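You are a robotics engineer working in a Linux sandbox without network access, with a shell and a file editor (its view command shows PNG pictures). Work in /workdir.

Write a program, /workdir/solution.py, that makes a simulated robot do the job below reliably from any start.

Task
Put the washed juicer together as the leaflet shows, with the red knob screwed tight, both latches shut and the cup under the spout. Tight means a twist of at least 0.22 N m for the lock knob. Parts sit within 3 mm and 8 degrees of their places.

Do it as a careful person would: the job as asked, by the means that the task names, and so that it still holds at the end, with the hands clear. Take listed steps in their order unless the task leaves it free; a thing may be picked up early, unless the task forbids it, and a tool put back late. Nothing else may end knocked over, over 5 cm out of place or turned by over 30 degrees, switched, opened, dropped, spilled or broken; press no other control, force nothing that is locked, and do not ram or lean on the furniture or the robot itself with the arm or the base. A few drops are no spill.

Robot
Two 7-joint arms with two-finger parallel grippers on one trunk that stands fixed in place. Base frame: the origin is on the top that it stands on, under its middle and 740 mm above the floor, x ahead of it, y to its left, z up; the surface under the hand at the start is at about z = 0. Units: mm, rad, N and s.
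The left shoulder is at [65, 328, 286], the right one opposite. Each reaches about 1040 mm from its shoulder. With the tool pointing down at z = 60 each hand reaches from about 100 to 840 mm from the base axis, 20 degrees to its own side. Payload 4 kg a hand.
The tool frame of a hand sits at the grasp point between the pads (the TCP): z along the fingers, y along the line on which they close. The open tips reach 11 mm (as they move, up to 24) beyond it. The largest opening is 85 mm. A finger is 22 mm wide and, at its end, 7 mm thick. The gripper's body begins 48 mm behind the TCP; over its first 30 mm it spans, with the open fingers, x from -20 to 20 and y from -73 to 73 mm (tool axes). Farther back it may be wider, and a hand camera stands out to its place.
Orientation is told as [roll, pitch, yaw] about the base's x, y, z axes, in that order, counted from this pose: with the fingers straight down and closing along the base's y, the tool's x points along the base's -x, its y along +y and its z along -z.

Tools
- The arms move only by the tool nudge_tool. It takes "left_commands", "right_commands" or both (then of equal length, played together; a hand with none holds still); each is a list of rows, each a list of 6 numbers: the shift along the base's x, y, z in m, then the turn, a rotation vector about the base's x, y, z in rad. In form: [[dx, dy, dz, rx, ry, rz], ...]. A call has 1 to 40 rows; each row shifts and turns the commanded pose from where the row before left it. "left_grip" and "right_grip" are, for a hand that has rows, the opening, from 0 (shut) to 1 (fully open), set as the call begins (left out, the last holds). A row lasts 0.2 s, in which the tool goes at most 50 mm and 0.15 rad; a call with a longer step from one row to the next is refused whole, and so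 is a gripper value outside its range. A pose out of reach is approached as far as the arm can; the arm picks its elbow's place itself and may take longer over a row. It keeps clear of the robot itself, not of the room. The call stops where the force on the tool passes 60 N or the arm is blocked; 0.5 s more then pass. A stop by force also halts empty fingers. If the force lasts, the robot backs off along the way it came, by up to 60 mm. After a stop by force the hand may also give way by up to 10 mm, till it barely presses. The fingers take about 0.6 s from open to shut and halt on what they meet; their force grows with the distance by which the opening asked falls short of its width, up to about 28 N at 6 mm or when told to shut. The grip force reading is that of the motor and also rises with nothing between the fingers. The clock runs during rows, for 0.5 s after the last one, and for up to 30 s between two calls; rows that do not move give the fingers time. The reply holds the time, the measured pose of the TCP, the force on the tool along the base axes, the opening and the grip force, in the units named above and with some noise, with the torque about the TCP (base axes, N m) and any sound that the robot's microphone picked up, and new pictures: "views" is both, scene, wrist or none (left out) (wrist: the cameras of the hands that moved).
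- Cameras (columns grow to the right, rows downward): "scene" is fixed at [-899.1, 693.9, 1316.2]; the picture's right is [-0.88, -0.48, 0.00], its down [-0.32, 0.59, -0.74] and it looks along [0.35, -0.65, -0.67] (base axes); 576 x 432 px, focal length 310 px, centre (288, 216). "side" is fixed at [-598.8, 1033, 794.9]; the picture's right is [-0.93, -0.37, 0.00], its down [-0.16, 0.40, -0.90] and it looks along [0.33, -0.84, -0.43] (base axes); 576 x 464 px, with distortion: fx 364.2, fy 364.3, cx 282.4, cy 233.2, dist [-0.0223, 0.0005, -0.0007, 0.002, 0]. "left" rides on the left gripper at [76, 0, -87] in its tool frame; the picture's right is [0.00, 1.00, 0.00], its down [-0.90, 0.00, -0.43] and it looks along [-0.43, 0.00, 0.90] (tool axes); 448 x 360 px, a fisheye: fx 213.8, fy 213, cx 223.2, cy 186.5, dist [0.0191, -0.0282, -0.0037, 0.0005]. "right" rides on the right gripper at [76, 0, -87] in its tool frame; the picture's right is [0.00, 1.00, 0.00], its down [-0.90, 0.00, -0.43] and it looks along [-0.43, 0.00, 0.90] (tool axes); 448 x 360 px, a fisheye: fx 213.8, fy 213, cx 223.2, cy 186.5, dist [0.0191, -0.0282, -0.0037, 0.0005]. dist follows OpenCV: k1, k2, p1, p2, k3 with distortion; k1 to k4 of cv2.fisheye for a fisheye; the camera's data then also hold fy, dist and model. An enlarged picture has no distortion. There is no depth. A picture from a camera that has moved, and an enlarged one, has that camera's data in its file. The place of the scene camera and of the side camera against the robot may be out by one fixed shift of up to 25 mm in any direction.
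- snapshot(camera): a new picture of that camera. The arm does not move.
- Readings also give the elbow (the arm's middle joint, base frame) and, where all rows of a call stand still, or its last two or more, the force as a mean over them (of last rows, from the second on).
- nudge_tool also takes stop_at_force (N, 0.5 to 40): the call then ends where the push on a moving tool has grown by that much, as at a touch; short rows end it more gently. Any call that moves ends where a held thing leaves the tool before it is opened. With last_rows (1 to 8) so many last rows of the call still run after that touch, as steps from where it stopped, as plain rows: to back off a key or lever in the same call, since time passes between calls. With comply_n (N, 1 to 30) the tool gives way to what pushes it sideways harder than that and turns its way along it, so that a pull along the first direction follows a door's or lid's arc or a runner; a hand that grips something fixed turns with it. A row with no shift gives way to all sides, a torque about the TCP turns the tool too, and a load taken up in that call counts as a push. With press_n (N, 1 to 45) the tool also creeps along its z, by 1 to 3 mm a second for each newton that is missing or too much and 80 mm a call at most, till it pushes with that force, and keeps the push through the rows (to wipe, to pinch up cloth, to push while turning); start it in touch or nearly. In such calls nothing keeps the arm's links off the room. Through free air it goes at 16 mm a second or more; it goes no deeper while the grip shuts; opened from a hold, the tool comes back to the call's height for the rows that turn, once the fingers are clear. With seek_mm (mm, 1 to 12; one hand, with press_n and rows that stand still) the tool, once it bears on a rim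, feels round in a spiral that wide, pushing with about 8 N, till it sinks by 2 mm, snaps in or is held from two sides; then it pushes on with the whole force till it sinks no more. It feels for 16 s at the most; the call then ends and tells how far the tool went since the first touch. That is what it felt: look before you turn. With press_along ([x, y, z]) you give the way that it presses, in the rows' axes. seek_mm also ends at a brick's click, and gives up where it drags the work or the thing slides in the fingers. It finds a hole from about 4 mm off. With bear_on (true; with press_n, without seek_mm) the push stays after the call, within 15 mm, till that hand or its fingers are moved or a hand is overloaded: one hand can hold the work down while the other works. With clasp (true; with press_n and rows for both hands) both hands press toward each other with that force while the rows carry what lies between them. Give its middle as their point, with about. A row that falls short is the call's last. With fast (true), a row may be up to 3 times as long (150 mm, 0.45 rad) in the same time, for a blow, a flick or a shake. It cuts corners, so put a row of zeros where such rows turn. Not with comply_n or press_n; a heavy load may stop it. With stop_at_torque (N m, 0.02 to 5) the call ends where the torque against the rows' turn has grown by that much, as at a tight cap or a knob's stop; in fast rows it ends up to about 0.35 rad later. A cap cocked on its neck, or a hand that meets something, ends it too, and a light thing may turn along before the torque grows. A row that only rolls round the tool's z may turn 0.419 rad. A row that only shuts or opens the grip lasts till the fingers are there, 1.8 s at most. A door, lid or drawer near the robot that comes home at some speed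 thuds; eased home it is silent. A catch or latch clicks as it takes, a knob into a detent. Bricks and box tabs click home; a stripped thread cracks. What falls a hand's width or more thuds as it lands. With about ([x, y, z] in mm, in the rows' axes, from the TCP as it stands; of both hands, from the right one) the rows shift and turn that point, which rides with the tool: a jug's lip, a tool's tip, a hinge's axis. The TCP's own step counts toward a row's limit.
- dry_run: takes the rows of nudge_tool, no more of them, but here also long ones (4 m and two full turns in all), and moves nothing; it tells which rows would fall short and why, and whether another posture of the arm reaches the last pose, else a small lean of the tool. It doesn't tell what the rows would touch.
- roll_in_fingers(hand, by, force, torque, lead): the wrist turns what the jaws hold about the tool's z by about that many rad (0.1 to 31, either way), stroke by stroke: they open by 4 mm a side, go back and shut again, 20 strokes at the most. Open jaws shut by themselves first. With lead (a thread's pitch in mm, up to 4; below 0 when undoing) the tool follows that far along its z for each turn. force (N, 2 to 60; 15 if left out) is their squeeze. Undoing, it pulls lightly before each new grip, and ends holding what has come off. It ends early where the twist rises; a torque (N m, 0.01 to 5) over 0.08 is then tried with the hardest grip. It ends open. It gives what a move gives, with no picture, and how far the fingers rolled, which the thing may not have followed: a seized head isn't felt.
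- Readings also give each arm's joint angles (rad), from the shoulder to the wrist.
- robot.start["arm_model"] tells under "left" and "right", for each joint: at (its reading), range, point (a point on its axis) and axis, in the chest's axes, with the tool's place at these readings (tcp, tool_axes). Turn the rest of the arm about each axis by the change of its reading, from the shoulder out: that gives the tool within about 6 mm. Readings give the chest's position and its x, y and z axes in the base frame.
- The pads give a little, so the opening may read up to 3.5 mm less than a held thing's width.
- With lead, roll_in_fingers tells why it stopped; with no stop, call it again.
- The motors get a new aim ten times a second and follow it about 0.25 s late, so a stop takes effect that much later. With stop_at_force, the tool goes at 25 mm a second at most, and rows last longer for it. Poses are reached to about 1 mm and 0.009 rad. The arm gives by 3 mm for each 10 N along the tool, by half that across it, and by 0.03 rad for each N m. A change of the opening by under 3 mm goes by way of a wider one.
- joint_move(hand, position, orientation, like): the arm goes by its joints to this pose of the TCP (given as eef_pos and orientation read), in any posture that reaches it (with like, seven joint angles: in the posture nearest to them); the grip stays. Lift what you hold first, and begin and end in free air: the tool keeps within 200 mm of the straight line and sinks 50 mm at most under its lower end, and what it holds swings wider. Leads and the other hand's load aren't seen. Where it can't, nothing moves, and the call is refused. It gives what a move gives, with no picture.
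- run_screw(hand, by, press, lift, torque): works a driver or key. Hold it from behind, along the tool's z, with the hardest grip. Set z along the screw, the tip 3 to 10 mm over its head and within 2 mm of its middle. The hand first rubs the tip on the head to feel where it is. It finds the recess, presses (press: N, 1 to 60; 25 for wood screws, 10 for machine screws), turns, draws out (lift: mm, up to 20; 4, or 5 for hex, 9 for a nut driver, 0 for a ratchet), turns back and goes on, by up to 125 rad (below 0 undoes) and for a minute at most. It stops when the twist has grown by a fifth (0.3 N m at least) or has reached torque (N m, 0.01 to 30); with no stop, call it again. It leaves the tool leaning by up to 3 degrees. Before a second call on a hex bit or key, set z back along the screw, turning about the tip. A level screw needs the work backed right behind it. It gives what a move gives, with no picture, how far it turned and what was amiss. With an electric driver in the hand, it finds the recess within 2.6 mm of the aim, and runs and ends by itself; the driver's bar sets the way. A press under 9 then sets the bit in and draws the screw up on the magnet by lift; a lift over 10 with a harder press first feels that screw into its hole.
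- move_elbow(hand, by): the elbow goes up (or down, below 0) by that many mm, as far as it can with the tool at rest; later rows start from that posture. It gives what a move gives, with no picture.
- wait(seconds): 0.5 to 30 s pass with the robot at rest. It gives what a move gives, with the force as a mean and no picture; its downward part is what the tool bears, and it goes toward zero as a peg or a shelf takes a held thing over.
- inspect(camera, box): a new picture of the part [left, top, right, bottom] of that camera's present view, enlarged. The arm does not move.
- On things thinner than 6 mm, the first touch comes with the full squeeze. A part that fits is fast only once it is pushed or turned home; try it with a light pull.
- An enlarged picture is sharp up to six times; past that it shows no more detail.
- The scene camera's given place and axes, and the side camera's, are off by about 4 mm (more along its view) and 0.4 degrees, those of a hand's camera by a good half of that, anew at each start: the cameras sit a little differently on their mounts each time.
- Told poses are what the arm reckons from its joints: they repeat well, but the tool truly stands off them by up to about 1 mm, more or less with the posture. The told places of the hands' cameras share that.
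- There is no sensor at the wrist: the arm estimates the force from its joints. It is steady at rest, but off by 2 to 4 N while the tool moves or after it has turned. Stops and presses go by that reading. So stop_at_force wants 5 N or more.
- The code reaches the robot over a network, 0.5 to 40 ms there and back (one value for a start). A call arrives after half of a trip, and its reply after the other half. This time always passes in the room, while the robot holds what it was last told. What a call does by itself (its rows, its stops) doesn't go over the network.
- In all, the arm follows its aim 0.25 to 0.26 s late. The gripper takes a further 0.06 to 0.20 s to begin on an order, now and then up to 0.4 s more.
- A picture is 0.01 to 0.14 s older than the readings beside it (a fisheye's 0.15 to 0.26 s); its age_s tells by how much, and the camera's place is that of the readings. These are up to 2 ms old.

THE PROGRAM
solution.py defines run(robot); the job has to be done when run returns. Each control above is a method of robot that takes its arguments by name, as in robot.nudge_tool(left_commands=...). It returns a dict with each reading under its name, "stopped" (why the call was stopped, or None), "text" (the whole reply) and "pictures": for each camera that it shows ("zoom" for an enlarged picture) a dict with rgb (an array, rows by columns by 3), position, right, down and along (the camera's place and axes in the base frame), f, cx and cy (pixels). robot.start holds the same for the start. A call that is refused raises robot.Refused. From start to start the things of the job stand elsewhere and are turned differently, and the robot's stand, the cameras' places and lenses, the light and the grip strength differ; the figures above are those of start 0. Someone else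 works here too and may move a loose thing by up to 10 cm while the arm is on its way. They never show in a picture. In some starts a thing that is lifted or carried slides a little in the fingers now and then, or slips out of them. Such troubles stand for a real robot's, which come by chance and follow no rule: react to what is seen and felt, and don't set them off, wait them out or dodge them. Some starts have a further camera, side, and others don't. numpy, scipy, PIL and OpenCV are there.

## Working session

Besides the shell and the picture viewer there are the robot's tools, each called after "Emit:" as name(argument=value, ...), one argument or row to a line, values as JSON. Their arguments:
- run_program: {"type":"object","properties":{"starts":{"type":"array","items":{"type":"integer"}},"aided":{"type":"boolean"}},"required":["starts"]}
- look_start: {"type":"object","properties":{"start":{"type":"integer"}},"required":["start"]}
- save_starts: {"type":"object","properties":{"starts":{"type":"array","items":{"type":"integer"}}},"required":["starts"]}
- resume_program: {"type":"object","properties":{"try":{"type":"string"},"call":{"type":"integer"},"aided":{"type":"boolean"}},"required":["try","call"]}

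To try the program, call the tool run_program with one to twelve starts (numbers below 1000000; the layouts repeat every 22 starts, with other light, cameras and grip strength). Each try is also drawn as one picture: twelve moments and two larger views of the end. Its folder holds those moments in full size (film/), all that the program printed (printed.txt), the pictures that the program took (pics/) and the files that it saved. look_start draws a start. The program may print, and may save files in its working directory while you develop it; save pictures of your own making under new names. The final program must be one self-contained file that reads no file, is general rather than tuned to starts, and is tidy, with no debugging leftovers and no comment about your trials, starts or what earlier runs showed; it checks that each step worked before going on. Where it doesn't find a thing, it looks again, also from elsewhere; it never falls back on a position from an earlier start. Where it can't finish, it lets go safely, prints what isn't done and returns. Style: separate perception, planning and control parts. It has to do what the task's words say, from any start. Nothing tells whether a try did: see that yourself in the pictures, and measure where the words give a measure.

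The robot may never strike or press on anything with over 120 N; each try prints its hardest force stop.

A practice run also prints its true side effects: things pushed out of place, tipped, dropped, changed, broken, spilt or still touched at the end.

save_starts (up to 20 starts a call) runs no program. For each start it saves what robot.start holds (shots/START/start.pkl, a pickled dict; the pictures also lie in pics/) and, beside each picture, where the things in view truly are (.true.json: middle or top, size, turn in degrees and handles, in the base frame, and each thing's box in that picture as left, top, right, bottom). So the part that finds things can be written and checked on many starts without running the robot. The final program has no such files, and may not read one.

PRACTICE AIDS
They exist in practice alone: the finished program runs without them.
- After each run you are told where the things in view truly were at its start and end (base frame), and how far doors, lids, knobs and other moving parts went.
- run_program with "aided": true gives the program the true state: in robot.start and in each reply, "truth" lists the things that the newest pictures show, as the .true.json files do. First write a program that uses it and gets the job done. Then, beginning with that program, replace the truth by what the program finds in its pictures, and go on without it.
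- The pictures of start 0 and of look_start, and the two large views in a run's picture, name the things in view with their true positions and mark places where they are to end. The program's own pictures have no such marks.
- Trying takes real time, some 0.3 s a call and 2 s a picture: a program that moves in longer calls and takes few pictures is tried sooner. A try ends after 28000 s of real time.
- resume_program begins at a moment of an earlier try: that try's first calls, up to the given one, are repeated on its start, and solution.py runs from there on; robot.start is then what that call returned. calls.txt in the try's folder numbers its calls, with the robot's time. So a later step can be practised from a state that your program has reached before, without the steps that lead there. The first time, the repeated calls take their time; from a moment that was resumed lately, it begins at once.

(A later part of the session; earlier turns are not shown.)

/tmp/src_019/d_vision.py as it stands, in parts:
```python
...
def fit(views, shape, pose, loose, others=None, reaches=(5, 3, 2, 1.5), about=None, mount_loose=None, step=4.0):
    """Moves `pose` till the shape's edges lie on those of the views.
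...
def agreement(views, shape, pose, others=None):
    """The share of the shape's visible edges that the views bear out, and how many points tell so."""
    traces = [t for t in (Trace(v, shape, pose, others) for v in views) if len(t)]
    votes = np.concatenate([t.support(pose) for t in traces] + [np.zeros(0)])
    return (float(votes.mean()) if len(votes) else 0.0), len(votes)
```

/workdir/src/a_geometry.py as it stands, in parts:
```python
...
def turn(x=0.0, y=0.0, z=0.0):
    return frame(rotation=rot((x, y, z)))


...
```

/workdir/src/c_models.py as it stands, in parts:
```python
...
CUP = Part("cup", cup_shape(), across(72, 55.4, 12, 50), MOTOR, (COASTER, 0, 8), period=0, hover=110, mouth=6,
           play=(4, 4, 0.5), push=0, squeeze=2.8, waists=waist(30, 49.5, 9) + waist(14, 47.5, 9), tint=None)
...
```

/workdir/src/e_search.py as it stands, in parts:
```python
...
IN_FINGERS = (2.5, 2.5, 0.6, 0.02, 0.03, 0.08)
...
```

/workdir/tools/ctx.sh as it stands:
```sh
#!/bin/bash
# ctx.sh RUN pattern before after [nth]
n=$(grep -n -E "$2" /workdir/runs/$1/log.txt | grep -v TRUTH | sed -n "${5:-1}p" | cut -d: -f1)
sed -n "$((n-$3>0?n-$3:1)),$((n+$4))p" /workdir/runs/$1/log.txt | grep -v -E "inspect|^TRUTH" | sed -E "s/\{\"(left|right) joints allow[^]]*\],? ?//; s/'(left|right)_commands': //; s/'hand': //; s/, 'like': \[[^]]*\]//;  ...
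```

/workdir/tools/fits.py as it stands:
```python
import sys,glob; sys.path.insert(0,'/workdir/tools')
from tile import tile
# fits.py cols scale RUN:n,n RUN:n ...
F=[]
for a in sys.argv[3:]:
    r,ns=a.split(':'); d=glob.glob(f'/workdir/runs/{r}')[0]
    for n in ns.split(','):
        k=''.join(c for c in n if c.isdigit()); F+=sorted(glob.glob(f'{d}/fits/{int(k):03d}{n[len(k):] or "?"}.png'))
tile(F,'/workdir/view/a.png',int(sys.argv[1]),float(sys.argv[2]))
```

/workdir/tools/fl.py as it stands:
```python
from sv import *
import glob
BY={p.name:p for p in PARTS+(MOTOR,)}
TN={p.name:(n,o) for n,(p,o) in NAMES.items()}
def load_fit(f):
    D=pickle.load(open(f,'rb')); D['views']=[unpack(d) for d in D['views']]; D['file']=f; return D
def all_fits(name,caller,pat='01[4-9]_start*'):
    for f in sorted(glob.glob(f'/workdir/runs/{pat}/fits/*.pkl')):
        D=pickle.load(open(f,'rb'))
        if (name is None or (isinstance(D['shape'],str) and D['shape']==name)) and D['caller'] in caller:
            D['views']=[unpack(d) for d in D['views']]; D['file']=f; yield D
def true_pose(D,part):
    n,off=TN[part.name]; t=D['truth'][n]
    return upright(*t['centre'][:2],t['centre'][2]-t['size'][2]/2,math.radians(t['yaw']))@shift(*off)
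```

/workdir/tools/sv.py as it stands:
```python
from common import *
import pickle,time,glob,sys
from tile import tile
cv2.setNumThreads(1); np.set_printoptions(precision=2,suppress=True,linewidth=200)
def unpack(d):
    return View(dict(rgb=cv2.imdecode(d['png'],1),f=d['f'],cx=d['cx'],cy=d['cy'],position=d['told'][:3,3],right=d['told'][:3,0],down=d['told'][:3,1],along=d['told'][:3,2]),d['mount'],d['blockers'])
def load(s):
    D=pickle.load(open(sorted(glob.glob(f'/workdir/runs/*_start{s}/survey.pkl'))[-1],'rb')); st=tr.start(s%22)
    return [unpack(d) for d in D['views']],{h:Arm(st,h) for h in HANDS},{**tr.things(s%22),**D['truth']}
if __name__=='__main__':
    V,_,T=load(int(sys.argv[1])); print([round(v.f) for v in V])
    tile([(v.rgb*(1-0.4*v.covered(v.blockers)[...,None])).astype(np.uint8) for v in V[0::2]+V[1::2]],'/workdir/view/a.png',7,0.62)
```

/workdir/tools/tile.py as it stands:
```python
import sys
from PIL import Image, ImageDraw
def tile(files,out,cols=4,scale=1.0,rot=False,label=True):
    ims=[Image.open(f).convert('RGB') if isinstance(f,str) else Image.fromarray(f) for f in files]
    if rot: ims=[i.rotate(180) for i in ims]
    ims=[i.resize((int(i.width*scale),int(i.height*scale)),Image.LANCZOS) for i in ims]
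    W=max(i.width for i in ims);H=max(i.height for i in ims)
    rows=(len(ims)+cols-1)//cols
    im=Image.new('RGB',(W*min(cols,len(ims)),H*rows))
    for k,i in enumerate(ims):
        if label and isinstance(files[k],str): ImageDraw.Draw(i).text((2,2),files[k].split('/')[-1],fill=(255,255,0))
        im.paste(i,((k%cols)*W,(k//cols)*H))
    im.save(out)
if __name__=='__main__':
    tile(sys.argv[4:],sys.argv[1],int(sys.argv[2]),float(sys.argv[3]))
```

Emit:
run_program(
  starts=[66,68,70,72,73,75,77,78,82,85],
  aided=true,
)

```text
start 66: the program ran to its end; ended at 864 s after 401 calls; force stops 0; side effects: none; picture: runs/023_start66/film.png
truly, at the start (base frame, mm): juicer motor unit middle [361.0, -184.0, 72.0], turned -89.0 degrees; pulp drawer middle [43.0, -518.0, 39.0], turned 139.0 degrees; juice bowl middle [404.0, -468.0, 23.0], turned -166.0 degrees; seal collar middle [138.0, 223.0, 8.0], turned -45.0 degrees; drive coupling middle [207.0, -19.0, 8.0], turned 67.0 degrees; mesh basket middle [594.0, -23.0, 19.0], turned 125.0 degrees; juicer cover middle [479.0, 240.0, 40.0], turned -73.0 degrees; feed dish middle [334.0, 30.0, 15.0], turned -94.0 degrees; food pusher middle [274.0, 183.0, 43.0], turned -34.0 degrees; spout tip middle [122.0, 119.0, 13.0], turned -122.0 degrees; tasting cup middle [174.0, -304.0, 40.0], turned -82.0 degrees; lock knob middle [509.0, -174.0, 11.0], turned -86.0 degrees; left lid latch middle [328.0, -40.0, 106.0], turned to 30.0 degrees (shut 0.0, open 30.0); right lid latch middle [331.0, -273.0, 106.0], turned to 30.0 degrees (shut 0.0, open 30.0); crank middle [249.0, 394.0, 13.0], turned -90.0 degrees; cane trough middle [395.0, 450.0, 12.0], turned -90.0 degrees
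truly, at the end (base frame, mm): juicer motor unit middle [361.0, -184.0, 72.0], turned -89.0 degrees; pulp drawer middle [272.0, -158.0, 49.0], turned -89.0 degrees; juice bowl middle [358.0, -174.0, 118.0], turned -89.0 degrees; seal collar middle [397.0, -156.0, 106.0], turned -89.0 degrees; drive coupling middle [397.0, -155.0, 122.0], turned 31.0 degrees; mesh basket middle [398.0, -155.0, 137.0], turned 151.0 degrees; juicer cover middle [357.0, -155.0, 174.0], turned -89.0 degrees; feed dish middle [398.0, -155.0, 213.0], turned -112.0 degrees; food pusher middle [397.0, -154.0, 205.0], turned -79.0 degrees; spout tip middle [398.0, -256.0, 114.0], turned -90.0 degrees; tasting cup middle [399.0, -261.0, 48.0], turned -36.0 degrees; lock knob middle [397.0, -156.0, 141.0], turned -26.0 degrees; thumb nut middle [195.0, 653.0, 8.0], turned -90.0 degrees; bridge bar middle [195.0, 743.0, 8.0], turned 0.0 degrees; thumb nut middle [195.0, 597.0, 8.0], turned -90.0 degrees; thumb nut middle [195.0, 541.0, 8.0], turned -90.0 degrees
truly, parts that move: left lid latch turns from 0 (shut) to 30 (open) degrees: 30 at the start, -0 to 30 on the way, 0 at the end; right lid latch turns from 0 (shut) to 30 (open) degrees: 30 at the start, -0 to 30 on the way, 0 at the end
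clock 864 real 1834 cpu 131 mem 292

start 68: the program ran to its end; ended at 877 s after 435 calls; force stops 0; side effects: none; picture: runs/023_start68/film.png
truly, at the start (base frame, mm): juicer motor unit middle [365.0, -289.0, 72.0], turned -90.0 degrees; pulp drawer middle [164.0, -444.0, 39.0], turned -2.0 degrees; juice bowl middle [384.0, -592.0, 23.0], turned -88.0 degrees; seal collar middle [129.0, -2.0, 8.0], turned -176.0 degrees; drive coupling middle [185.0, -115.0, 8.0], turned 37.0 degrees; mesh basket middle [565.0, -118.0, 19.0], turned 10.0 degrees; juicer cover middle [438.0, 118.0, 40.0], turned -93.0 degrees; feed dish middle [394.0, -58.0, 15.0], turned -85.0 degrees; food pusher middle [128.0, 225.0, 43.0], turned -155.0 degrees; spout tip middle [285.0, -88.0, 13.0], turned 139.0 degrees; tasting cup middle [196.0, -303.0, 40.0], turned 74.0 degrees; lock knob middle [434.0, -439.0, 11.0], turned 63.0 degrees; right lid latch middle [334.0, -378.0, 106.0], turned to 30.0 degrees (shut 0.0, open 30.0); juicer leaflet middle [647.0, -450.0, 133.0], turned -90.0 degrees; left lid latch middle [334.0, -144.0, 106.0], turned to 30.0 degrees (shut 0.0, open 30.0)
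truly, at the end (base frame, mm): juicer motor unit middle [366.0, -289.0, 72.0], turned -90.0 degrees; pulp drawer middle [276.0, -262.0, 49.0], turned -91.0 degrees; juice bowl middle [362.0, -279.0, 118.0], turned -90.0 degrees; seal collar middle [402.0, -262.0, 106.0], turned 110.0 degrees; drive coupling middle [403.0, -261.0, 122.0], turned 30.0 degrees; mesh basket middle [403.0, -261.0, 137.0], turned 30.0 degrees; juicer cover middle [363.0, -261.0, 174.0], turned -90.0 degrees; feed dish middle [403.0, -261.0, 213.0], turned -116.0 degrees; food pusher middle [404.0, -262.0, 205.0], turned 129.0 degrees; spout tip middle [402.0, -362.0, 114.0], turned -90.0 degrees; tasting cup middle [402.0, -370.0, 48.0], turned -3.0 degrees; lock knob middle [402.0, -261.0, 141.0], turned 75.0 degrees; bridge bar middle [195.0, 643.0, 8.0], turned 0.0 degrees; bridge bar middle [195.0, 765.0, 8.0], turned 0.0 degrees; thumb nut middle [195.0, 553.0, 8.0], turned -90.0 degrees; thumb nut middle [195.0, 497.0, 8.0], turned -90.0 degrees
truly, parts that move: right lid latch turns from 0 (shut) to 30 (open) degrees: 30 at the start, -0 to 30 on the way, 0 at the end; left lid latch turns from 0 (shut) to 30 (open) degrees: 30 at the start, 0 to 30 on the way, 0 at the end
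Trying again: the left hand was stopped: stopped in row 16 (left hand): the force on the tool changed by as much as was asked; the commanded pose now lies on the row's line, as far along as the tool got.
clock 878 real 1963 cpu 135 mem 292

start 70: the program ran to its end; ended at 932 s after 432 calls; force stops 0; side effects: none; picture: runs/023_start70/film.png
truly, at the start (base frame, mm): juicer motor unit middle [352.0, -297.0, 72.0], turned -84.0 degrees; pulp drawer middle [134.0, -463.0, 39.0], turned -177.0 degrees; juice bowl middle [329.0, -594.0, 23.0], turned -173.0 degrees; seal collar middle [161.0, -34.0, 8.0], turned -137.0 degrees; drive coupling middle [124.0, 52.0, 8.0], turned -64.0 degrees; mesh basket middle [546.0, -72.0, 19.0], turned 92.0 degrees; juicer cover middle [454.0, 242.0, 40.0], turned -82.0 degrees; feed dish middle [350.0, -77.0, 15.0], turned -113.0 degrees; food pusher middle [196.0, 276.0, 43.0], turned -41.0 degrees; spout tip middle [289.0, 31.0, 13.0], turned -102.0 degrees; tasting cup middle [148.0, -204.0, 40.0], turned 36.0 degrees; lock knob middle [141.0, -368.0, 11.0], turned 11.0 degrees; left lid latch middle [306.0, -157.0, 106.0], turned to 30.0 degrees (shut 0.0, open 30.0); right lid latch middle [329.0, -389.0, 106.0], turned to 30.0 degrees (shut 0.0, open 30.0); juicer leaflet middle [606.0, -457.0, 133.0], turned -94.0 degrees
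truly, at the end (base frame, mm): juicer motor unit middle [352.0, -297.0, 72.0], turned -84.0 degrees; pulp drawer middle [261.0, -278.0, 49.0], turned -84.0 degrees; juice bowl middle [347.0, -288.0, 118.0], turned -84.0 degrees; seal collar middle [386.0, -266.0, 106.0], turned 154.0 degrees; drive coupling middle [385.0, -266.0, 122.0], turned -144.0 degrees; mesh basket middle [385.0, -266.0, 137.0], turned 96.0 degrees; juicer cover middle [346.0, -270.0, 174.0], turned -85.0 degrees; feed dish middle [386.0, -266.0, 213.0], turned -140.0 degrees; food pusher middle [385.0, -266.0, 205.0], turned -110.0 degrees; spout tip middle [395.0, -366.0, 114.0], turned -84.0 degrees; tasting cup middle [395.0, -372.0, 48.0], turned 88.0 degrees; lock knob middle [386.0, -266.0, 141.0], turned 72.0 degrees; thumb nut middle [195.0, 653.0, 8.0], turned -90.0 degrees; bridge bar middle [195.0, 743.0, 8.0], turned 0.0 degrees; thumb nut middle [195.0, 597.0, 8.0], turned -90.0 degrees; thumb nut middle [195.0, 541.0, 8.0], turned -90.0 degrees
truly, parts that move: left lid latch turns from 0 (shut) to 30 (open) degrees: 30 at the start, 0 to 30 on the way, 0 at the end; right lid latch turns from 0 (shut) to 30 (open) degrees: 30 at the start, -0 to 30 on the way, 0 at the end
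Trying again: the lock knob is not where it was.
clock 932 real 1950 cpu 139 mem 293

start 72: the program ran to its end; ended at 999 s after 491 calls; force stops 0; side effects: none; picture: runs/023_start72/film.png
truly, at the start (base frame, mm): juicer motor unit middle [365.0, -400.0, 72.0], turned -92.0 degrees; pulp drawer middle [90.0, -643.0, 39.0], turned -155.0 degrees; juice bowl middle [336.0, -677.0, 23.0], turned 75.0 degrees; seal collar middle [224.0, -165.0, 8.0], turned 110.0 degrees; drive coupling middle [164.0, -266.0, 8.0], turned 98.0 degrees; mesh basket middle [576.0, -136.0, 19.0], turned 67.0 degrees; juicer cover middle [387.0, 46.0, 40.0], turned 88.0 degrees; feed dish middle [366.0, -174.0, 15.0], turned 129.0 degrees; food pusher middle [151.0, 61.0, 43.0], turned 1.0 degrees; spout tip middle [529.0, -294.0, 13.0], turned -10.0 degrees; tasting cup middle [107.0, -442.0, 40.0], turned -52.0 degrees; lock knob middle [195.0, -420.0, 11.0], turned -5.0 degrees; right lid latch middle [331.0, -488.0, 106.0], turned to 30.0 degrees (shut 0.0, open 30.0); left lid latch middle [337.0, -255.0, 106.0], turned to 30.0 degrees (shut 0.0, open 30.0); juicer leaflet middle [631.0, -605.0, 133.0], turned -89.0 degrees
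truly, at the end (base frame, mm): juicer motor unit middle [365.0, -400.0, 72.0], turned -91.0 degrees; pulp drawer middle [277.0, -370.0, 49.0], turned -91.0 degrees; juice bowl middle [362.0, -390.0, 118.0], turned -91.0 degrees; seal collar middle [402.0, -373.0, 106.0], turned 49.0 degrees; drive coupling middle [402.0, -374.0, 122.0], turned 148.0 degrees; mesh basket middle [402.0, -374.0, 137.0], turned 29.0 degrees; juicer cover middle [362.0, -373.0, 174.0], turned -91.0 degrees; feed dish middle [403.0, -374.0, 213.0], turned 82.0 degrees; food pusher middle [403.0, -373.0, 205.0], turned -75.0 degrees; spout tip middle [400.0, -474.0, 114.0], turned -92.0 degrees; tasting cup middle [401.0, -482.0, 48.0], turned -160.0 degrees; lock knob middle [402.0, -373.0, 141.0], turned -2.0 degrees; black bearing block middle [202.0, 755.0, 18.0], turned -90.0 degrees; bridge bar middle [195.0, 665.0, 8.0], turned 0.0 degrees; white bearing block middle [202.0, 810.0, 26.0], turned -90.0 degrees; right lid latch middle [332.0, -456.0, 115.0], turned to 0.0 degrees (shut 0.0, open 30.0)
truly, parts that move: right lid latch turns from 0 (shut) to 30 (open) degrees: 30 at the start, 0 to 30 on the way, 0 at the end; left lid latch turns from 0 (shut) to 30 (open) degrees: 30 at the start, -0 to 30 on the way, 0 at the end
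Trying again: the pulp drawer slipped out of the fingers.
Trying again: the feed dish slipped out of the fingers.
clock 999 real 2091 cpu 164 mem 289

start 73: the program ran to its end; ended at 868 s after 402 calls; force stops 0; side effects: none; picture: runs/023_start73/film.png
truly, at the start (base frame, mm): juicer motor unit middle [413.0, -193.0, 72.0], turned 177.0 degrees; pulp drawer middle [115.0, -500.0, 39.0], turned 166.0 degrees; juice bowl middle [395.0, -519.0, 23.0], turned 125.0 degrees; seal collar middle [219.0, 168.0, 8.0], turned -109.0 degrees; drive coupling middle [115.0, -17.0, 8.0], turned -28.0 degrees; mesh basket middle [572.0, 11.0, 19.0], turned -81.0 degrees; juicer cover middle [503.0, 218.0, 40.0], turned -97.0 degrees; feed dish middle [329.0, 25.0, 15.0], turned -26.0 degrees; food pusher middle [314.0, 187.0, 43.0], turned -174.0 degrees; spout tip middle [195.0, -99.0, 13.0], turned 171.0 degrees; tasting cup middle [223.0, -282.0, 40.0], turned -133.0 degrees; lock knob middle [146.0, -350.0, 11.0], turned 156.0 degrees; left lid latch middle [559.0, -170.0, 106.0], turned to 30.0 degrees (shut 0.0, open 30.0); right lid latch middle [326.0, -156.0, 106.0], turned to 30.0 degrees (shut 0.0, open 30.0); juicer leaflet middle [649.0, -382.0, 133.0], turned -90.0 degrees; crank middle [249.0, 394.0, 13.0], turned -90.0 degrees
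truly, at the end (base frame, mm): juicer motor unit middle [413.0, -193.0, 72.0], turned 177.0 degrees; pulp drawer middle [445.0, -106.0, 49.0], turned 177.0 degrees; juice bowl middle [423.0, -190.0, 118.0], turned 177.0 degrees; seal collar middle [440.0, -231.0, 106.0], turned 173.0 degrees; drive coupling middle [439.0, -231.0, 122.0], turned -63.0 degrees; mesh basket middle [440.0, -231.0, 137.0], turned -123.0 degrees; juicer cover middle [442.0, -191.0, 174.0], turned 177.0 degrees; feed dish middle [440.0, -232.0, 213.0], turned -65.0 degrees; food pusher middle [440.0, -231.0, 205.0], turned 138.0 degrees; spout tip middle [338.0, -226.0, 114.0], turned 178.0 degrees; tasting cup middle [333.0, -225.0, 48.0], turned -121.0 degrees; lock knob middle [439.0, -231.0, 141.0], turned 93.0 degrees; thumb nut middle [195.0, 653.0, 8.0], turned -90.0 degrees; bridge bar middle [195.0, 743.0, 8.0], turned 0.0 degrees; thumb nut middle [195.0, 597.0, 8.0], turned -90.0 degrees; thumb nut middle [195.0, 541.0, 8.0], turned -90.0 degrees
truly, parts that move: left lid latch turns from 0 (shut) to 30 (open) degrees: 30 at the start, 0 to 30 on the way, 0 at the end; right lid latch turns from 0 (shut) to 30 (open) degrees: 30 at the start, -0 to 30 on the way, 0 at the end
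clock 868 real 1888 cpu 122 mem 297

start 75: the program ran to its end; ended at 961 s after 457 calls; force stops 0; side effects: none; picture: runs/023_start75/film.png
truly, at the start (base frame, mm): juicer motor unit middle [315.0, -179.0, 72.0], turned -93.0 degrees; pulp drawer middle [142.0, -426.0, 39.0], turned -179.0 degrees; juice bowl middle [343.0, -582.0, 23.0], turned 175.0 degrees; seal collar middle [304.0, 48.0, 8.0], turned 155.0 degrees; drive coupling middle [190.0, 46.0, 8.0], turned -155.0 degrees; mesh basket middle [453.0, 16.0, 19.0], turned 177.0 degrees; juicer cover middle [397.0, 192.0, 40.0], turned -90.0 degrees; feed dish middle [52.0, -175.0, 15.0], turned 100.0 degrees; food pusher middle [133.0, 208.0, 43.0], turned -179.0 degrees; spout tip middle [210.0, 128.0, 13.0], turned 109.0 degrees; tasting cup middle [89.0, -558.0, 40.0], turned 78.0 degrees; lock knob middle [170.0, -517.0, 11.0], turned 24.0 degrees; left lid latch middle [290.0, -33.0, 106.0], turned to 30.0 degrees (shut 0.0, open 30.0); right lid latch middle [280.0, -266.0, 106.0], turned to 30.0 degrees (shut 0.0, open 30.0); cane trough middle [450.0, 400.0, 12.0], turned -90.0 degrees; cane trough middle [345.0, 400.0, 12.0], turned -90.0 degrees
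truly, at the end (base frame, mm): juicer motor unit middle [315.0, -179.0, 72.0], turned -93.0 degrees; pulp drawer middle [228.0, -147.0, 49.0], turned -93.0 degrees; juice bowl middle [312.0, -169.0, 118.0], turned -93.0 degrees; seal collar middle [353.0, -152.0, 106.0], turned 155.0 degrees; drive coupling middle [353.0, -153.0, 122.0], turned -152.0 degrees; mesh basket middle [353.0, -152.0, 137.0], turned 148.0 degrees; juicer cover middle [313.0, -151.0, 174.0], turned -93.0 degrees; feed dish middle [353.0, -152.0, 213.0], turned 155.0 degrees; food pusher middle [353.0, -152.0, 205.0], turned 137.0 degrees; spout tip middle [349.0, -254.0, 114.0], turned -92.0 degrees; tasting cup middle [349.0, -258.0, 48.0], turned -139.0 degrees; lock knob middle [353.0, -153.0, 141.0], turned 153.0 degrees; bridge bar middle [145.0, 693.0, 8.0], turned 0.0 degrees; thumb nut middle [145.0, 603.0, 8.0], turned -90.0 degrees; bridge bar middle [145.0, 815.0, 8.0], turned 0.0 degrees; thumb nut middle [145.0, 547.0, 8.0], turned -90.0 degrees
truly, parts that move: left lid latch turns from 0 (shut) to 30 (open) degrees: 30 at the start, -0 to 30 on the way, 0 at the end; right lid latch turns from 0 (shut) to 30 (open) degrees: 30 at the start, -0 to 30 on the way, 0 at the end
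Trying again: the cover slipped out of the fingers.
Trying again: the pusher slipped out of the fingers.
clock 961 real 2037 cpu 152 mem 291

start 77: the program ran to its end; ended at 831 s after 380 calls; force stops 0; side effects: none; picture: runs/023_start77/film.png
truly, at the start (base frame, mm): juicer motor unit middle [399.0, -206.0, 72.0], turned -10.0 degrees; pulp drawer middle [206.0, -452.0, 39.0], turned -48.0 degrees; juice bowl middle [402.0, -534.0, 23.0], turned 5.0 degrees; seal collar middle [234.0, 188.0, 8.0], turned 57.0 degrees; drive coupling middle [145.0, 292.0, 8.0], turned 14.0 degrees; mesh basket middle [492.0, 20.0, 19.0], turned -67.0 degrees; juicer cover middle [432.0, 210.0, 40.0], turned -94.0 degrees; feed dish middle [280.0, 0.0, 15.0], turned -90.0 degrees; food pusher middle [-13.0, 106.0, 43.0], turned -38.0 degrees; spout tip middle [114.0, 94.0, 13.0], turned -148.0 degrees; tasting cup middle [134.0, -182.0, 40.0], turned 21.0 degrees; lock knob middle [154.0, -67.0, 11.0], turned -162.0 degrees; left lid latch middle [252.0, -211.0, 106.0], turned to 30.0 degrees (shut 0.0, open 30.0); right lid latch middle [481.0, -253.0, 106.0], turned to 30.0 degrees (shut 0.0, open 30.0); crank middle [249.0, 394.0, 13.0], turned -90.0 degrees; cane trough middle [395.0, 450.0, 12.0], turned -90.0 degrees
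truly, at the end (base frame, mm): juicer motor unit middle [399.0, -205.0, 72.0], turned -10.0 degrees; pulp drawer middle [357.0, -288.0, 49.0], turned -10.0 degrees; juice bowl middle [389.0, -207.0, 118.0], turned -10.0 degrees; seal collar middle [378.0, -164.0, 106.0], turned 18.0 degrees; drive coupling middle [379.0, -165.0, 122.0], turned -10.0 degrees; mesh basket middle [379.0, -165.0, 137.0], turned -70.0 degrees; juicer cover middle [372.0, -204.0, 174.0], turned -10.0 degrees; feed dish middle [379.0, -163.0, 213.0], turned -115.0 degrees; food pusher middle [378.0, -165.0, 205.0], turned -122.0 degrees; spout tip middle [479.0, -183.0, 114.0], turned -12.0 degrees; tasting cup middle [485.0, -185.0, 48.0], turned 146.0 degrees; lock knob middle [379.0, -165.0, 141.0], turned -160.0 degrees; thumb nut middle [195.0, 653.0, 8.0], turned -90.0 degrees; bridge bar middle [195.0, 743.0, 8.0], turned 0.0 degrees; thumb nut middle [195.0, 597.0, 8.0], turned -90.0 degrees; thumb nut middle [195.0, 541.0, 8.0], turned -90.0 degrees
truly, parts that move: left lid latch turns from 0 (shut) to 30 (open) degrees: 30 at the start, -0 to 30 on the way, 0 at the end; right lid latch turns from 0 (shut) to 30 (open) degrees: 30 at the start, -0 to 30 on the way, 0 at the end
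clock 831 real 1748 cpu 125 mem 292

start 78: the program ran to its end; ended at 884 s after 421 calls; force stops 0; side effects: none; picture: runs/023_start78/film.png
truly, at the start (base frame, mm): juicer motor unit middle [392.0, -243.0, 72.0], turned 179.0 degrees; pulp drawer middle [134.0, -459.0, 39.0], turned 144.0 degrees; juice bowl middle [396.0, -503.0, 23.0], turned 170.0 degrees; seal collar middle [88.0, 213.0, 8.0], turned -146.0 degrees; drive coupling middle [184.0, -239.0, 8.0], turned -86.0 degrees; mesh basket middle [481.0, -19.0, 19.0], turned 66.0 degrees; juicer cover middle [542.0, 202.0, 40.0], turned 71.0 degrees; feed dish middle [303.0, -9.0, 15.0], turned -176.0 degrees; food pusher middle [274.0, 235.0, 43.0], turned -6.0 degrees; spout tip middle [272.0, 136.0, 13.0], turned -140.0 degrees; tasting cup middle [188.0, -344.0, 40.0], turned -164.0 degrees; lock knob middle [78.0, -164.0, 11.0], turned -154.0 degrees; left lid latch middle [537.0, -214.0, 106.0], turned to 30.0 degrees (shut 0.0, open 30.0); right lid latch middle [304.0, -209.0, 106.0], turned to 30.0 degrees (shut 0.0, open 30.0); juicer leaflet middle [635.0, -329.0, 133.0], turned -86.0 degrees; crank middle [249.0, 394.0, 13.0], turned -90.0 degrees
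truly, at the end (base frame, mm): juicer motor unit middle [392.0, -243.0, 72.0], turned 179.0 degrees; pulp drawer middle [423.0, -154.0, 49.0], turned 179.0 degrees; juice bowl middle [402.0, -240.0, 118.0], turned 179.0 degrees; seal collar middle [419.0, -280.0, 106.0], turned -86.0 degrees; drive coupling middle [419.0, -280.0, 122.0], turned -62.0 degrees; mesh basket middle [419.0, -279.0, 137.0], turned 56.0 degrees; juicer cover middle [421.0, -240.0, 174.0], turned 179.0 degrees; feed dish middle [421.0, -280.0, 213.0], turned 139.0 degrees; food pusher middle [421.0, -279.0, 205.0], turned -56.0 degrees; spout tip middle [318.0, -278.0, 114.0], turned 180.0 degrees; tasting cup middle [313.0, -278.0, 48.0], turned -75.0 degrees; lock knob middle [419.0, -280.0, 141.0], turned -152.0 degrees; thumb nut middle [195.0, 653.0, 8.0], turned -90.0 degrees; bridge bar middle [195.0, 743.0, 8.0], turned 0.0 degrees; thumb nut middle [195.0, 597.0, 8.0], turned -90.0 degrees; thumb nut middle [195.0, 541.0, 8.0], turned -90.0 degrees
truly, parts that move: left lid latch turns from 0 (shut) to 30 (open) degrees: 30 at the start, -0 to 30 on the way, 0 at the end; right lid latch turns from 0 (shut) to 30 (open) degrees: 30 at the start, -0 to 30 on the way, 0 at the end
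Trying again: the pusher is not where it was.
clock 884 real 1918 cpu 136 mem 290

start 82: the program ran to its end; ended at 1046 s after 514 calls; force stops 0; side effects: none; picture: runs/023_start82/film.png
truly, at the start (base frame, mm): juicer motor unit middle [375.0, -419.0, 72.0], turned -95.0 degrees; pulp drawer middle [169.0, -791.0, 39.0], turned 131.0 degrees; juice bowl middle [385.0, -681.0, 23.0], turned -73.0 degrees; seal collar middle [159.0, -232.0, 8.0], turned -96.0 degrees; drive coupling middle [189.0, -354.0, 8.0], turned 101.0 degrees; mesh basket middle [466.0, -145.0, 19.0], turned 83.0 degrees; juicer cover middle [526.0, 28.0, 40.0], turned -88.0 degrees; feed dish middle [278.0, -205.0, 15.0], turned -93.0 degrees; food pusher middle [204.0, 54.0, 43.0], turned -50.0 degrees; spout tip middle [69.0, -71.0, 13.0], turned -23.0 degrees; tasting cup middle [70.0, -535.0, 40.0], turned -52.0 degrees; lock knob middle [207.0, -455.0, 11.0], turned 27.0 degrees; right lid latch middle [337.0, -505.0, 106.0], turned to 30.0 degrees (shut 0.0, open 30.0); left lid latch middle [356.0, -273.0, 106.0], turned to 30.0 degrees (shut 0.0, open 30.0); juicer leaflet middle [643.0, -540.0, 133.0], turned -90.0 degrees
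truly, at the end (base frame, mm): juicer motor unit middle [376.0, -419.0, 72.0], turned -94.0 degrees; pulp drawer middle [289.0, -385.0, 49.0], turned -94.0 degrees; juice bowl middle [373.0, -409.0, 118.0], turned -95.0 degrees; seal collar middle [414.0, -394.0, 106.0], turned -30.0 degrees; drive coupling middle [415.0, -394.0, 122.0], turned -34.0 degrees; mesh basket middle [415.0, -393.0, 137.0], turned 27.0 degrees; juicer cover middle [375.0, -391.0, 174.0], turned -95.0 degrees; feed dish middle [415.0, -394.0, 213.0], turned -126.0 degrees; food pusher middle [415.0, -395.0, 205.0], turned -130.0 degrees; spout tip middle [406.0, -495.0, 114.0], turned -96.0 degrees; tasting cup middle [406.0, -499.0, 48.0], turned 108.0 degrees; lock knob middle [414.0, -394.0, 141.0], turned 68.0 degrees; black bearing block middle [202.0, 755.0, 18.0], turned -90.0 degrees; bridge bar middle [195.0, 665.0, 8.0], turned 0.0 degrees; right lid latch middle [340.0, -473.0, 115.0], turned to 0.0 degrees (shut 0.0, open 30.0); bridge bar middle [195.0, 543.0, 8.0], turned 0.0 degrees
truly, parts that move: right lid latch turns from 0 (shut) to 30 (open) degrees: 30 at the start, -0 to 30 on the way, 0 at the end; left lid latch turns from 0 (shut) to 30 (open) degrees: 30 at the start, -0 to 30 on the way, 0 at the end
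Trying again: the spout tip is not where it was.
Trying again: the coupling is not where it was.
clock 1046 real 2100 cpu 181 mem 289

start 85: the program ran to its end; ended at 879 s after 375 calls; force stops 0; side effects: none; picture: runs/023_start85/film.png
truly, at the start (base frame, mm): juicer motor unit middle [340.0, -330.0, 72.0], turned -96.0 degrees; pulp drawer middle [168.0, -619.0, 39.0], turned 137.0 degrees; juice bowl middle [372.0, -591.0, 23.0], turned -96.0 degrees; seal collar middle [78.0, -111.0, 8.0], turned 128.0 degrees; drive coupling middle [123.0, -215.0, 8.0], turned 1.0 degrees; mesh basket middle [581.0, -138.0, 19.0], turned 164.0 degrees; juicer cover middle [449.0, 127.0, 40.0], turned -83.0 degrees; feed dish middle [341.0, -106.0, 15.0], turned -132.0 degrees; food pusher middle [164.0, 22.0, 43.0], turned -66.0 degrees; spout tip middle [67.0, 115.0, 13.0], turned 144.0 degrees; tasting cup middle [128.0, -453.0, 40.0], turned 1.0 degrees; lock knob middle [515.0, -420.0, 11.0], turned -122.0 degrees; right lid latch middle [300.0, -415.0, 106.0], turned to 30.0 degrees (shut 0.0, open 30.0); juicer leaflet middle [647.0, -450.0, 133.0], turned -90.0 degrees; left lid latch middle [323.0, -183.0, 106.0], turned to 30.0 degrees (shut 0.0, open 30.0)
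truly, at the end (base frame, mm): juicer motor unit middle [340.0, -330.0, 72.0], turned -96.0 degrees; pulp drawer middle [254.0, -295.0, 49.0], turned -96.0 degrees; juice bowl middle [338.0, -320.0, 118.0], turned -95.0 degrees; seal collar middle [380.0, -306.0, 106.0], turned -98.0 degrees; drive coupling middle [379.0, -306.0, 122.0], turned 84.0 degrees; mesh basket middle [380.0, -307.0, 137.0], turned 144.0 degrees; juicer cover middle [339.0, -303.0, 174.0], turned -95.0 degrees; feed dish middle [380.0, -306.0, 213.0], turned -172.0 degrees; food pusher middle [379.0, -305.0, 205.0], turned -132.0 degrees; spout tip middle [370.0, -407.0, 114.0], turned -95.0 degrees; tasting cup middle [369.0, -413.0, 48.0], turned -5.0 degrees; lock knob middle [379.0, -306.0, 141.0], turned -132.0 degrees; bridge bar middle [195.0, 643.0, 8.0], turned 0.0 degrees; bridge bar middle [195.0, 765.0, 8.0], turned 0.0 degrees; black bearing block middle [202.0, 855.0, 18.0], turned -90.0 degrees; thumb nut middle [195.0, 553.0, 8.0], turned -90.0 degrees
truly, parts that move: right lid latch turns from 0 (shut) to 30 (open) degrees: 30 at the start, -0 to 30 on the way, 0 at the end; left lid latch turns from 0 (shut) to 30 (open) degrees: 30 at the start, 0 to 30 on the way, 0 at the end
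clock 879 real 1805 cpu 116 mem 292
```

```bash
cd /workdir; ls runs/023_start66 | head -20; cat runs/023_start66/printed.txt | cut -c1-300; for s in 66 68 70 72 73 75 77 78 82 85; do echo "== $s"; grep -E "MISHAP|NO WAY|berth|by rows|False$|sought|GIVING|twins" runs/023_start$s/log.txt | grep -v "^      \." | cut -c1-170; done
```

```text
calls.txt
film
film.png
fits
log.txt
pics
printed.txt
scan0037.pkl
solution.py
clock 864 real 1834 cpu 131 mem 292
== 66
[161 t309 c65] twins [0.9, 0.66]
[163 t311 c66] twins [0.92, 0.69]
[256 t444 c93] plan lock knob right 52 [28.14 16.25 89.27] [-0.35 -0.2  29.23] [-0.3  -0.17 -0.94] 28 [array([ 0.,  0., 70.])] 44 False
== 68
[37 t48 c36] plan pulp drawer right 48 [ -0.94 -32.48  89.27] [  0.   -56.88  63.64] [ 0.    0.34 -0.94] 24 [array([ 0.,  0., 70.])] 40 False
[130 t238 c58] MISHAP the left hand was stopped: stopped in row 16 (left hand): the force on the tool changed by as much as was asked; the commanded pose now lies on the 
[209 t357 c77] twins [0.84, 0.63]
[211 t359 c78] twins [0.94, 0.69]
== 70
[37 t55 c32] plan pulp drawer right 26.500 [  1.51 -32.46  89.27] [-38.5    4.24  79.64] [ 0.   -0.34 -0.94] 2.500 [array([ 0.,  0., 70.])] 18.500 False
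[53 t117 c35] MISHAP the lock knob is not where it was
[65 t132 c40] plan pulp drawer right 26.500 [  1.52 -32.46  89.27] [38.5   4.24 79.64] [ 0.   -0.34 -0.94] 2.500 [array([ 0.,  0., 70.])] 18.500 False
[190 t344 c69] twins [0.86, 0.63]
[192 t346 c70] twins [0.73, 0.51]
[285 t478 c97] plan lock knob right 44 [ 44.95 -44.95  70.6 ] [-8.95 -8.95 -6.06] [0.47 0.47 0.74] 28 [array([ 0.,  0., 70.])] 44 False
[288 t487 c98] twins [0.84, 0.86]
[290 t489 c98] twins [0.77, 0.8]
[291 t491 c101] plan lock knob right 44 [ 44.95 -44.95  70.6 ] [ 3.93 -3.93 28.13] [-0.47  0.47 -0.74] 28 [array([ 0.,  0., 70.])] 44 False
[293 t495 c102] twins [0.87, 0.82]
[295 t497 c102] twins [0.76, 0.75]
[312 t523 c106] twins [0.82, 0.8]
[316 t529 c107] twins [0.89, 0.89]
[318 t531 c107] twins [0.78, 0.76]
== 72
[61 t121 c35] MISHAP the pulp drawer slipped out of the fingers
[73 t136 c52] plan pulp drawer right 85.000 [ 0.  0. 95.] [-33.91  -0.    12.6 ] [0.98 0.   0.17] 64 [array([ 0.,  0., 70.])] 18.500 False
[223 t388 c82] twins [0.92, 0.7]
[225 t390 c83] twins [0.7, 0.5]
[324 t531 c114] plan lock knob right 44 [ 12.29 -45.88  82.27] [ 0.63 -2.35 29.21] [-0.13  0.48 -0.87] 28 [array([ 0.,  0., 70.])] 44 False
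[432 t896 c142] MISHAP the feed dish slipped out of the fingers
== 73
[152 t281 c60] twins [0.82, 0.54]
[154 t283 c61] twins [0.94, 0.72]
[251 t426 c84] plan lock knob left 44 [28.14 16.25 89.27] [-0.35 -0.2  29.23] [-0.3  -0.17 -0.94] 28 [array([ 0.,  0., 70.])] 44 False
== 75
[136 t236 c54] twins [0.86, 0.63]
[138 t238 c55] twins [0.83, 0.66]
[239 t381 c85] plan lock knob right 52 [ 16.25 -28.14  89.27] [-0.2   0.35 29.23] [-0.17  0.3  -0.94] 28 [array([ 0.,  0., 70.])] 44 False
[306 t674 c99] MISHAP the cover slipped out of the fingers
[379 t828 c130] by rows
[418 t888 c139] MISHAP the pusher slipped out of the fingers
== 77
[155 t298 c62] twins [0.98, 0.76]
[157 t300 c62] twins [0.97, 0.77]
== 78
[146 t266 c62] twins [0.89, 0.7]
[148 t268 c62] twins [0.92, 0.73]
[237 t406 c85] by rows
[255 t422 c92] plan lock knob left 52 [ 0.  0. 95.] [ 0.    0.   27.91] [ 0.  0. -1.] 28 [array([ 0.,  0., 70.])] 44 False
[379 t798 c124] MISHAP the pusher is not where it was
== 82
[132 t228 c62] plan spout tip right 34 [46.95  7.18 82.27] [ 2.76  0.   29.39] [-0.5   0.   -0.87] 25 [array([ 0.,  0., 70.])] 41 False
[137 t237 c63] twins [0.1, 0.1]
[137 t237 c63] MISHAP the spout tip is not where it was
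[185 t310 c100] plan spout tip left 49 [ 0.  0. 95.] [-0.19  0.   29.43] [-0.34  0.   -0.94] 25 [array([ 0.,  0., 70.])] 41 False
[203 t375 c104] twins [0.92, 0.69, 0.59, 0.92, 0.59, 0.59, 0.59, 0.6]
[205 t378 c105] twins [0.91, 0.67, 0.59, 0.9, 0.59, 0.58, 0.57, 0.58]
[217 t394 c107] twins [0.99, 0.75, 0.52, 0.81, 0.53, 0.52, 0.51, 0.52]
[224 t417 c109] twins [0.98, 0.76, 0.63, 0.62, 0.62, 0.62, 0.62, 0.63]
[226 t420 c110] twins [0.99, 0.77, 0.63, 0.63, 0.6, 0.62, 0.62, 0.62]
[302 t538 c127] MISHAP the coupling is not where it was
[367 t629 c145] plan lock knob right 52 [  8.41 -31.38  89.27] [-0.11  0.39 29.23] [-0.09  0.33 -0.94] 28 [array([ 0.,  0., 70.])] 44 False
== 85
[132 t228 c57] twins [0.95, 0.73]
[134 t229 c58] twins [0.9, 0.67]
```

```bash
cd /workdir; tools/ctx.sh 023_start68 "MISHAP" 22 14; echo; tools/ctx.sh 023_start70 MISHAP 8 24 | grep -v "^ *\."; echo; tools/ctx.sh 023_start82 MISHAP 8 40 2 | grep -v "^ *\."
```

```text
 . 116 t217.9 {'4rows sum[-0.47, -0.39, -56.62, -0.0, 0.0, -0.0]'} p[ 196.8 -300.5 117.6] F[ 0.1 -1.5 0.3] w80.0/0.0 q[ 1.19 0.86 -0.02 1.21 -0.38 0.95 1.35] }
[117 t218 c54] sight cup #16 at[ 195.11 -302.28 -1.4 ] s0.77 n493 err[-0.66 0.98 -1.41] yaw0.0 tilt0.5/0 age0
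 . 118 t218.8 {'1rows sum[0.26, 0.17, -1.43, -0.0, -0.0, -0.0]'} p[ 196.9 -300.7 117.1] F[-0.2 0.7 0.1] w80.0/0.1 q[ 1.2 0.86 -0.02 1.21 -0.38 0.95 1.35] }
 . 119 t221.1 {'9rows sum[0.16, 0.37, -38.93, -0.0, 0.0, 0.0]', 'stop_at_force': 10} p[ 197.5 -300.9 77.3] F[ 2.2 -0.6 0.7] w80.0/0.1 q[ 1.18 0.92 -0.04 1.24 -0.38 0.87 1.38] }
 . 120 t221.8 {'1rows sum[-0.44, 0.57, 0.87, -0.0, 0.0, 0.0]', 'stop_at_force': 10} p[ 196.2 -300.9 77.9] F[-0.7 0.4 0.4] w80.0/0.0 q[ 1.19 0.92 -0.04 1.24 -0.38 0.87 1.38] }
 . 121 t222.5 {'1rows sum[0.86, 0.57, 0.27, -0.0, 0.0, 0.0]', 'stop_at_force': 10} p[ 197.6 -299.8 79. ] F[ 0. 0.3 -0.3] w80.0/0.1 q[ 1.18 0.91 -0.04 1.25 -0.38 0.87 1.38] }
 . 122 t223.6 {'1rows sum[0.0, 0.0, 0.0, 0.0, 0.0, 0.0]', 'left_grip': 0.62} p[ 197.7 -299.9 79.3] F[ 0.4 -0.1 0.4] w55.2/6.5 q[ 1.18 0.91 -0.04 1.25 -0.38 0.87 1.38] }
[122 t224 c54] shut 55.200 55.400 6.500
 . 123 t225.5 {'7rows sum[-0.64, -0.43, 93.87, 0.0, 0.0, -0.0]'} p[ 196.7 -300.1 172.6] F[-3.1 -1.4 -0.6] w55.2/5.2 q[ 1.2 0.8 -0.01 1.15 -0.35 1.07 1.3 ] }
[124 t226 c55] load cup #17 at[ 224.33 -273.19 105.61] s0.66 n442 err[13.72 13.67 4.22] yaw0.0 tilt35.4/0 age0 slid [4.76 0.16 2.28] [ 0.29 -35.37 0.29] 55.200
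 . 125 t230.4 joint_move {'left', 'position': [362.04, -321.98, 221.62], 'orientation': [0.01, 0.9, 1.5]} p[ 361.9 -322. 222. ] F[-1.9 0.5 0.6] w55.2/6.3 q[ 0.88 0.71 -0.04 1.52 -1.29 0.57 1.78] {}
 . 126 t231.7 joint_move {'left', 'position': [400.97, -361.16, 196.62], 'orientation': [0.01, 0.97, 1.58]} p[ 401. -361.1 196.6] F[-5.3 0.2 1.1] w55.2/6.0 q[ 0.88 0.83 -0.04 1.41 -1.46 0.53 1.89] {}
[127 t232 c56] load cup #18 at[ 399.98 -368.53 119.43] s0.69 n447 err[ 0.27 17.57 -7.57] yaw0.0 tilt0.4/35 age0 slid [4.52 0.39 2.31] [ 0.17 -35.03 -0.04] 55.200
[129 t232 c58] assembly motor unit #19 at[ 401.76 -261.52 0.19] s0.65 n765 err[ 0.15 -0.36 0.2 ] yaw-0.1 tilt0.1/0 age0
[129 t232 c58] mate motor unit #19 at[ 401.78 -261.53 0.2 ] s0.66 n689 err[ 0.17 -0.35 0.21] yaw-0.1 tilt0.1/0 age0
[129 t232 c58] aim 1.166 0.008
 . 130 t237.7 {'22rows sum[0.98, -0.18, -101.08, 0.0, -0.01, 0.0]', 'stop_at_force': 12} p[ 401. -360.9 138.6] F[ 2.1 -2.3 0.6] w55.2/6.3 q[ 0.85 0.93 -0.1 1.44 -1.62 0.47 2.12] {'stopped': "stopped in row 16 (left hand): the forc
[130 t238 c58] MISHAP the left hand was stopped: stopped in row 16 (left hand): the force on the tool changed by as much as was asked; the commanded pose now lies on the row's line, as far along as the tool got
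 . 131 t241.2 joint_move {'left', 'position': [394.37, -310.69, 247.2], 'orientation': [-0.0, 0.95, 1.44]} p[ 393.8 -310.7 248. ] F[ 1.6 -2.4 -0.6] w55.2/5.6 q[ 0.82 0.72 0.01 1.45 -1.29 0.73 1.82] {}
 . 132 t243.5 joint_move {'left', 'position': [354.99, -140.68, 247.2], 'orientation': [0.0, 0.96, 0.98]} p[ 354.9 -140. 246.9] F[ 3.3 -1.5 -1.7] w55.2/5.9 q[ 0.51 0.67 -0.05 1.56 -1.01 1.23 2.14] {}
 . 133 t244.6 joint_move {'left', 'position': [339.24, -94.02, 247.2], 'orientation': [0.0, 0.96, 0.85]} p[339.5 -93.3 247.5] F[ 3. -3.6 -0.6] w55.2/6.2 q[ 0.49 0.65 0.02 1.58 -0.95 1.37 2.26] {}
 . 134 t246.9 joint_move {'left', 'position': [291.47, 18.27, 197.2], 'orientation': [0.0, 0.96, 0.52]} p[291.4 18.5 197.2] F[ 4.1 -2.1 -1.4] w55.2/6.5 q[ 0.06 0.79 -0.54 1.67 -0.45 1.32 2.3 ] {}
 . 135 t247.9 joint_move {'left', 'position': [291.47, 18.27, 147.2], 'orientation': [0.0, 0.96, 0.52]} p[291.8 18.7 146.8] F[ 4.5 -1.5 -1.2] w55.2/6.1 q[ 0.08 0.88 -0.5 1.69 -0.44 1.23 2.37] {}
[136 t248 c61] load cup #20 at[247.99 -3.86 83.23] s0.72 n434 err[-1.45 0.51 -1.06] yaw0.0 tilt35.1/35 age0 slid [ 0.63 -0.19 1.06] [-0.97 -0.03 -1.38] 55.200
 . 137 t250.9 {'6rows sum[-3.68, -1.68, -56.45, 0.27, -0.55, -0.01]'} p[287.6 16.6 90.7] F[ 2.5 -1.4 -1.7] w55.2/6.1 q[ 0.43 0.6 -0.35 1.96 -0.22 0.71 2.08] }
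 . 138 t252.8 {'7rows sum[0.52, 0.42, -11.35, 0.0, 0.0, -0.0]', 'stop_at_force': 7} p[288.3 17.2 79.6] F[ 0.1 -1.4 -0.8] w55.2/6.7 q[ 0.43 0.63 -0.35 1.96 -0.22 0.69 2.09] }
 . 139 t253.9 {'1rows sum[0.0, 0.0, 0.0, 0.0, 0.0, 0.0]', 'left_grip': 0.84} p[288.3 17.2 79.6] F[ 0.1 -1.2 -0.5] w71.6/0.1 q[ 0.43 0.63 -0.35 1.96 -0.22 0.69 2.09] }
 . 140 t255.2 {'4rows sum[1.74, 1.13, 25.63, 0.0, 0.0, 0.0]'} p[290. 18.4 105.2] F[ 1.3 0. -1.1] w71.6/0.1 q[ 0.43 0.57 -0.34 1.94 -0.23 0.76 2.09] }
 . 141 t256.3 {'3rows sum[0.04, -0.07, 45.03, -0.0, 0.0, -0.0]'} p[290. 18.5 150. ] F[ 0.5 -0.8 -2.3] w71.6/0.0 q[ 0.41 0.49 -0.35 1.89 -0.23 0.89 2.06] }
[142 t256 c61] sight cup #21 at[284.62 13.58 0.06] s0.74 n499 err[-1.12 -0.13 0.05] yaw0.0 tilt0.6/0 age0

[50 t106 c35] calibrated right motor unit #1 at[ 386.07 -266.13 0. ] s0.88 n0 err[ 0.23 -0.43 -0.06] yaw-0.8 tilt0.1/0 age0 [-1.56 -1.57 0.39] [ 0.16 -0.02 0.01]
[53 t117 c35] revisit bowl #1 at[ 350.88 -631.94 0. ] s0.87 n310 err[-0.73 -0.36 -0.5 ] yaw-0.2 tilt0.0/0 age0
[53 t117 c35] revisit lock knob #1 at[ 141.5 -367.07 0. ] s0.39 n36 err[0.5 0.93 0. ] yaw0.0 tilt0.0/0 age0
[53 t117 c35] MISHAP the lock knob is not where it was
[65 t132 c36] revisit pulp drawer #1 at[ 134.37 -474.99 0. ] s0.77 n485 err[-0.24 0.99 0. ] yaw-0.3 tilt0.0/0 age0
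[65 t132 c36] revisit cup #1 at[ 149.88 -203.37 0. ] s0.88 n118 err[1.88 0.63 0. ] yaw0.0 tilt0.0/0 age0
[65 t132 c36] revisit bowl #1 at[ 351.53 -632.19 0. ] s0.76 n1196 err[-0.17 -0.65 -0.5 ] yaw-0.1 tilt0.0/0 age0
[65 t132 c36] found lock knob #1 at[ 140.96 -367.68 0. ] s0.73 n60 err[-0.04 0.32 0. ] yaw0.0 tilt0.0/0 age0 0.000
[65 t132 c39] found lock knob - 1.571
[65 t132 c39] found lock knob #1 at[ 141.31 -367.8 22. ] s0.77 n33 err[0.31 0.2 0. ] yaw0.0 tilt180.0/0 age0 3.142
[65 t132 c40] plan pulp drawer right 26.500 [ 1.52 -32.46 89.27] [38.5 4.24 79.64] [ 0. -0.34 -0.94] 2.500 [array([ 0., 0., 70.])] 18.500 False
[68 t140 c40] revisit lock knob #1 at[ 141. -369.72 22. ] s0.22 n8 err[ 0. -1.72 0. ] yaw0.0 tilt180.0/0 age0

[299 t536 c126] revisit lock knob #91 at[ 207.74 -457.66 0. ] s0.76 n67 err[ 0.74 -2.66 0. ] yaw0.0 tilt0.0/0 age0
[300 t536 c127] sight coupling #92 at[ 188.84 -354.82 0.98] s0.75 n491 err[-0.16 -0.8 0.98] yaw-0.1 tilt0.1/0 age0
[302 t538 c127] sight coupling #93 at[ 194.96 -357.5 -0.3 ] s0.13 n572 err[ 0.96 -51.49 -0.3 ] yaw8.7 tilt0.1/0 age0
[302 t538 c127] MISHAP the coupling is not where it was
[317 t560 c127] revisit basket #93 at[ 466.77 -145.81 0. ] s0.85 n228 err[ 0.77 -0.81 0. ] yaw-7.8 tilt0.0/0 age0
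[317 t560 c128] revisit lock knob #93 at[ 205.73 -456.81 0. ] s0.69 n57 err[-1.27 -1.81 0. ] yaw0.0 tilt0.0/0 age0
[317 t560 c128] revisit cover #93 at[565.67 29.09 0. ] s0.74 n111 err[-0.3 -0.46 -0. ] yaw0.2 tilt0.0/0 age0
[317 t560 c128] revisit feed dish #93 at[ 277.89 -207.43 0. ] s0.73 n361 err[-0.11 -2.43 0. ] yaw0.0 tilt0.0/0 age0
[317 t560 c129] found coupling #93 at[ 197.91 -278.94 0. ] s0.72 n179 err[-0.09 -1.94 0. ] yaw-0.3 tilt0.0/0 age0 0.000
[317 t560 c129] found coupling #93 at[ 200.02 -282.22 16. ] s0.71 n105 err[ 2.02 -5.22 0. ] yaw22.0 tilt180.0/0 age0 3.142
[317 t560 c129] plan coupling right 48.200 [18.06 43.93 82.27] [ 4.96 2.87 31.93] [-0.43 -0.25 -0.87] 24.200 [[ 0.05 0.18 45. ]] 40.200 True
[320 t568 c129] revisit feed dish #93 at[ 277.44 -206.84 0. ] s0.88 n442 err[-0.56 -1.84 0. ] yaw0.0 tilt0.0/0 age0
[321 t568 c130] sight coupling #94 at[ 197.16 -278.62 -0.01] s0.96 n420 err[-0.84 -1.63 -0.01] yaw-0.2 tilt0.1/0 age0
[323 t570 c130] sight coupling #95 at[ 197.16 -278.47 0.2 ] s0.95 n510 err[-0.84 -1.49 0.2 ] yaw-0.3 tilt0.1/0 age0
[326 t574 c130] shut 24.100 24.200 29.700
[328 t576 c130] load coupling #96 at[ 215.82 -233.85 82.83] s0.87 n407 err[-0.22 -1.97 -0.17] yaw-0.1 tilt0.9/1 age0 slid [-0.08 0.15 -0.12] [0.26 0.52 0.2 ] 24.100
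```

```bash
cd /workdir; python3 tools/fits.py 4 0.75 023_start68:16,17,18,20; cd tools; cat > t2.py <<'E'
from fl import *
for n in (17,18,20):
    D=load_fit(f'/workdir/runs/023_start68/fits/{n:03d}.pkl'); v=D['views'][0]; tool=D['about']; pads=tool@turn(x=math.pi/2); pose=D['pose']
    u=fit([v],CUP.shape,pose,IN_FINGERS,reaches=(12,8,5,3,2,1.5),about=pads); print(n,agreement([v],CUP.shape,u),D['result'][1:])
E
python3 t2.py
```

```text
17 (0.5766918827509192, 418) (0.6594811934356953, 442)
18 (0.6898078868308279, 447) (0.6898078868308279, 447)
20 (0.6462075889050417, 437) (0.7207639228829521, 434)
```

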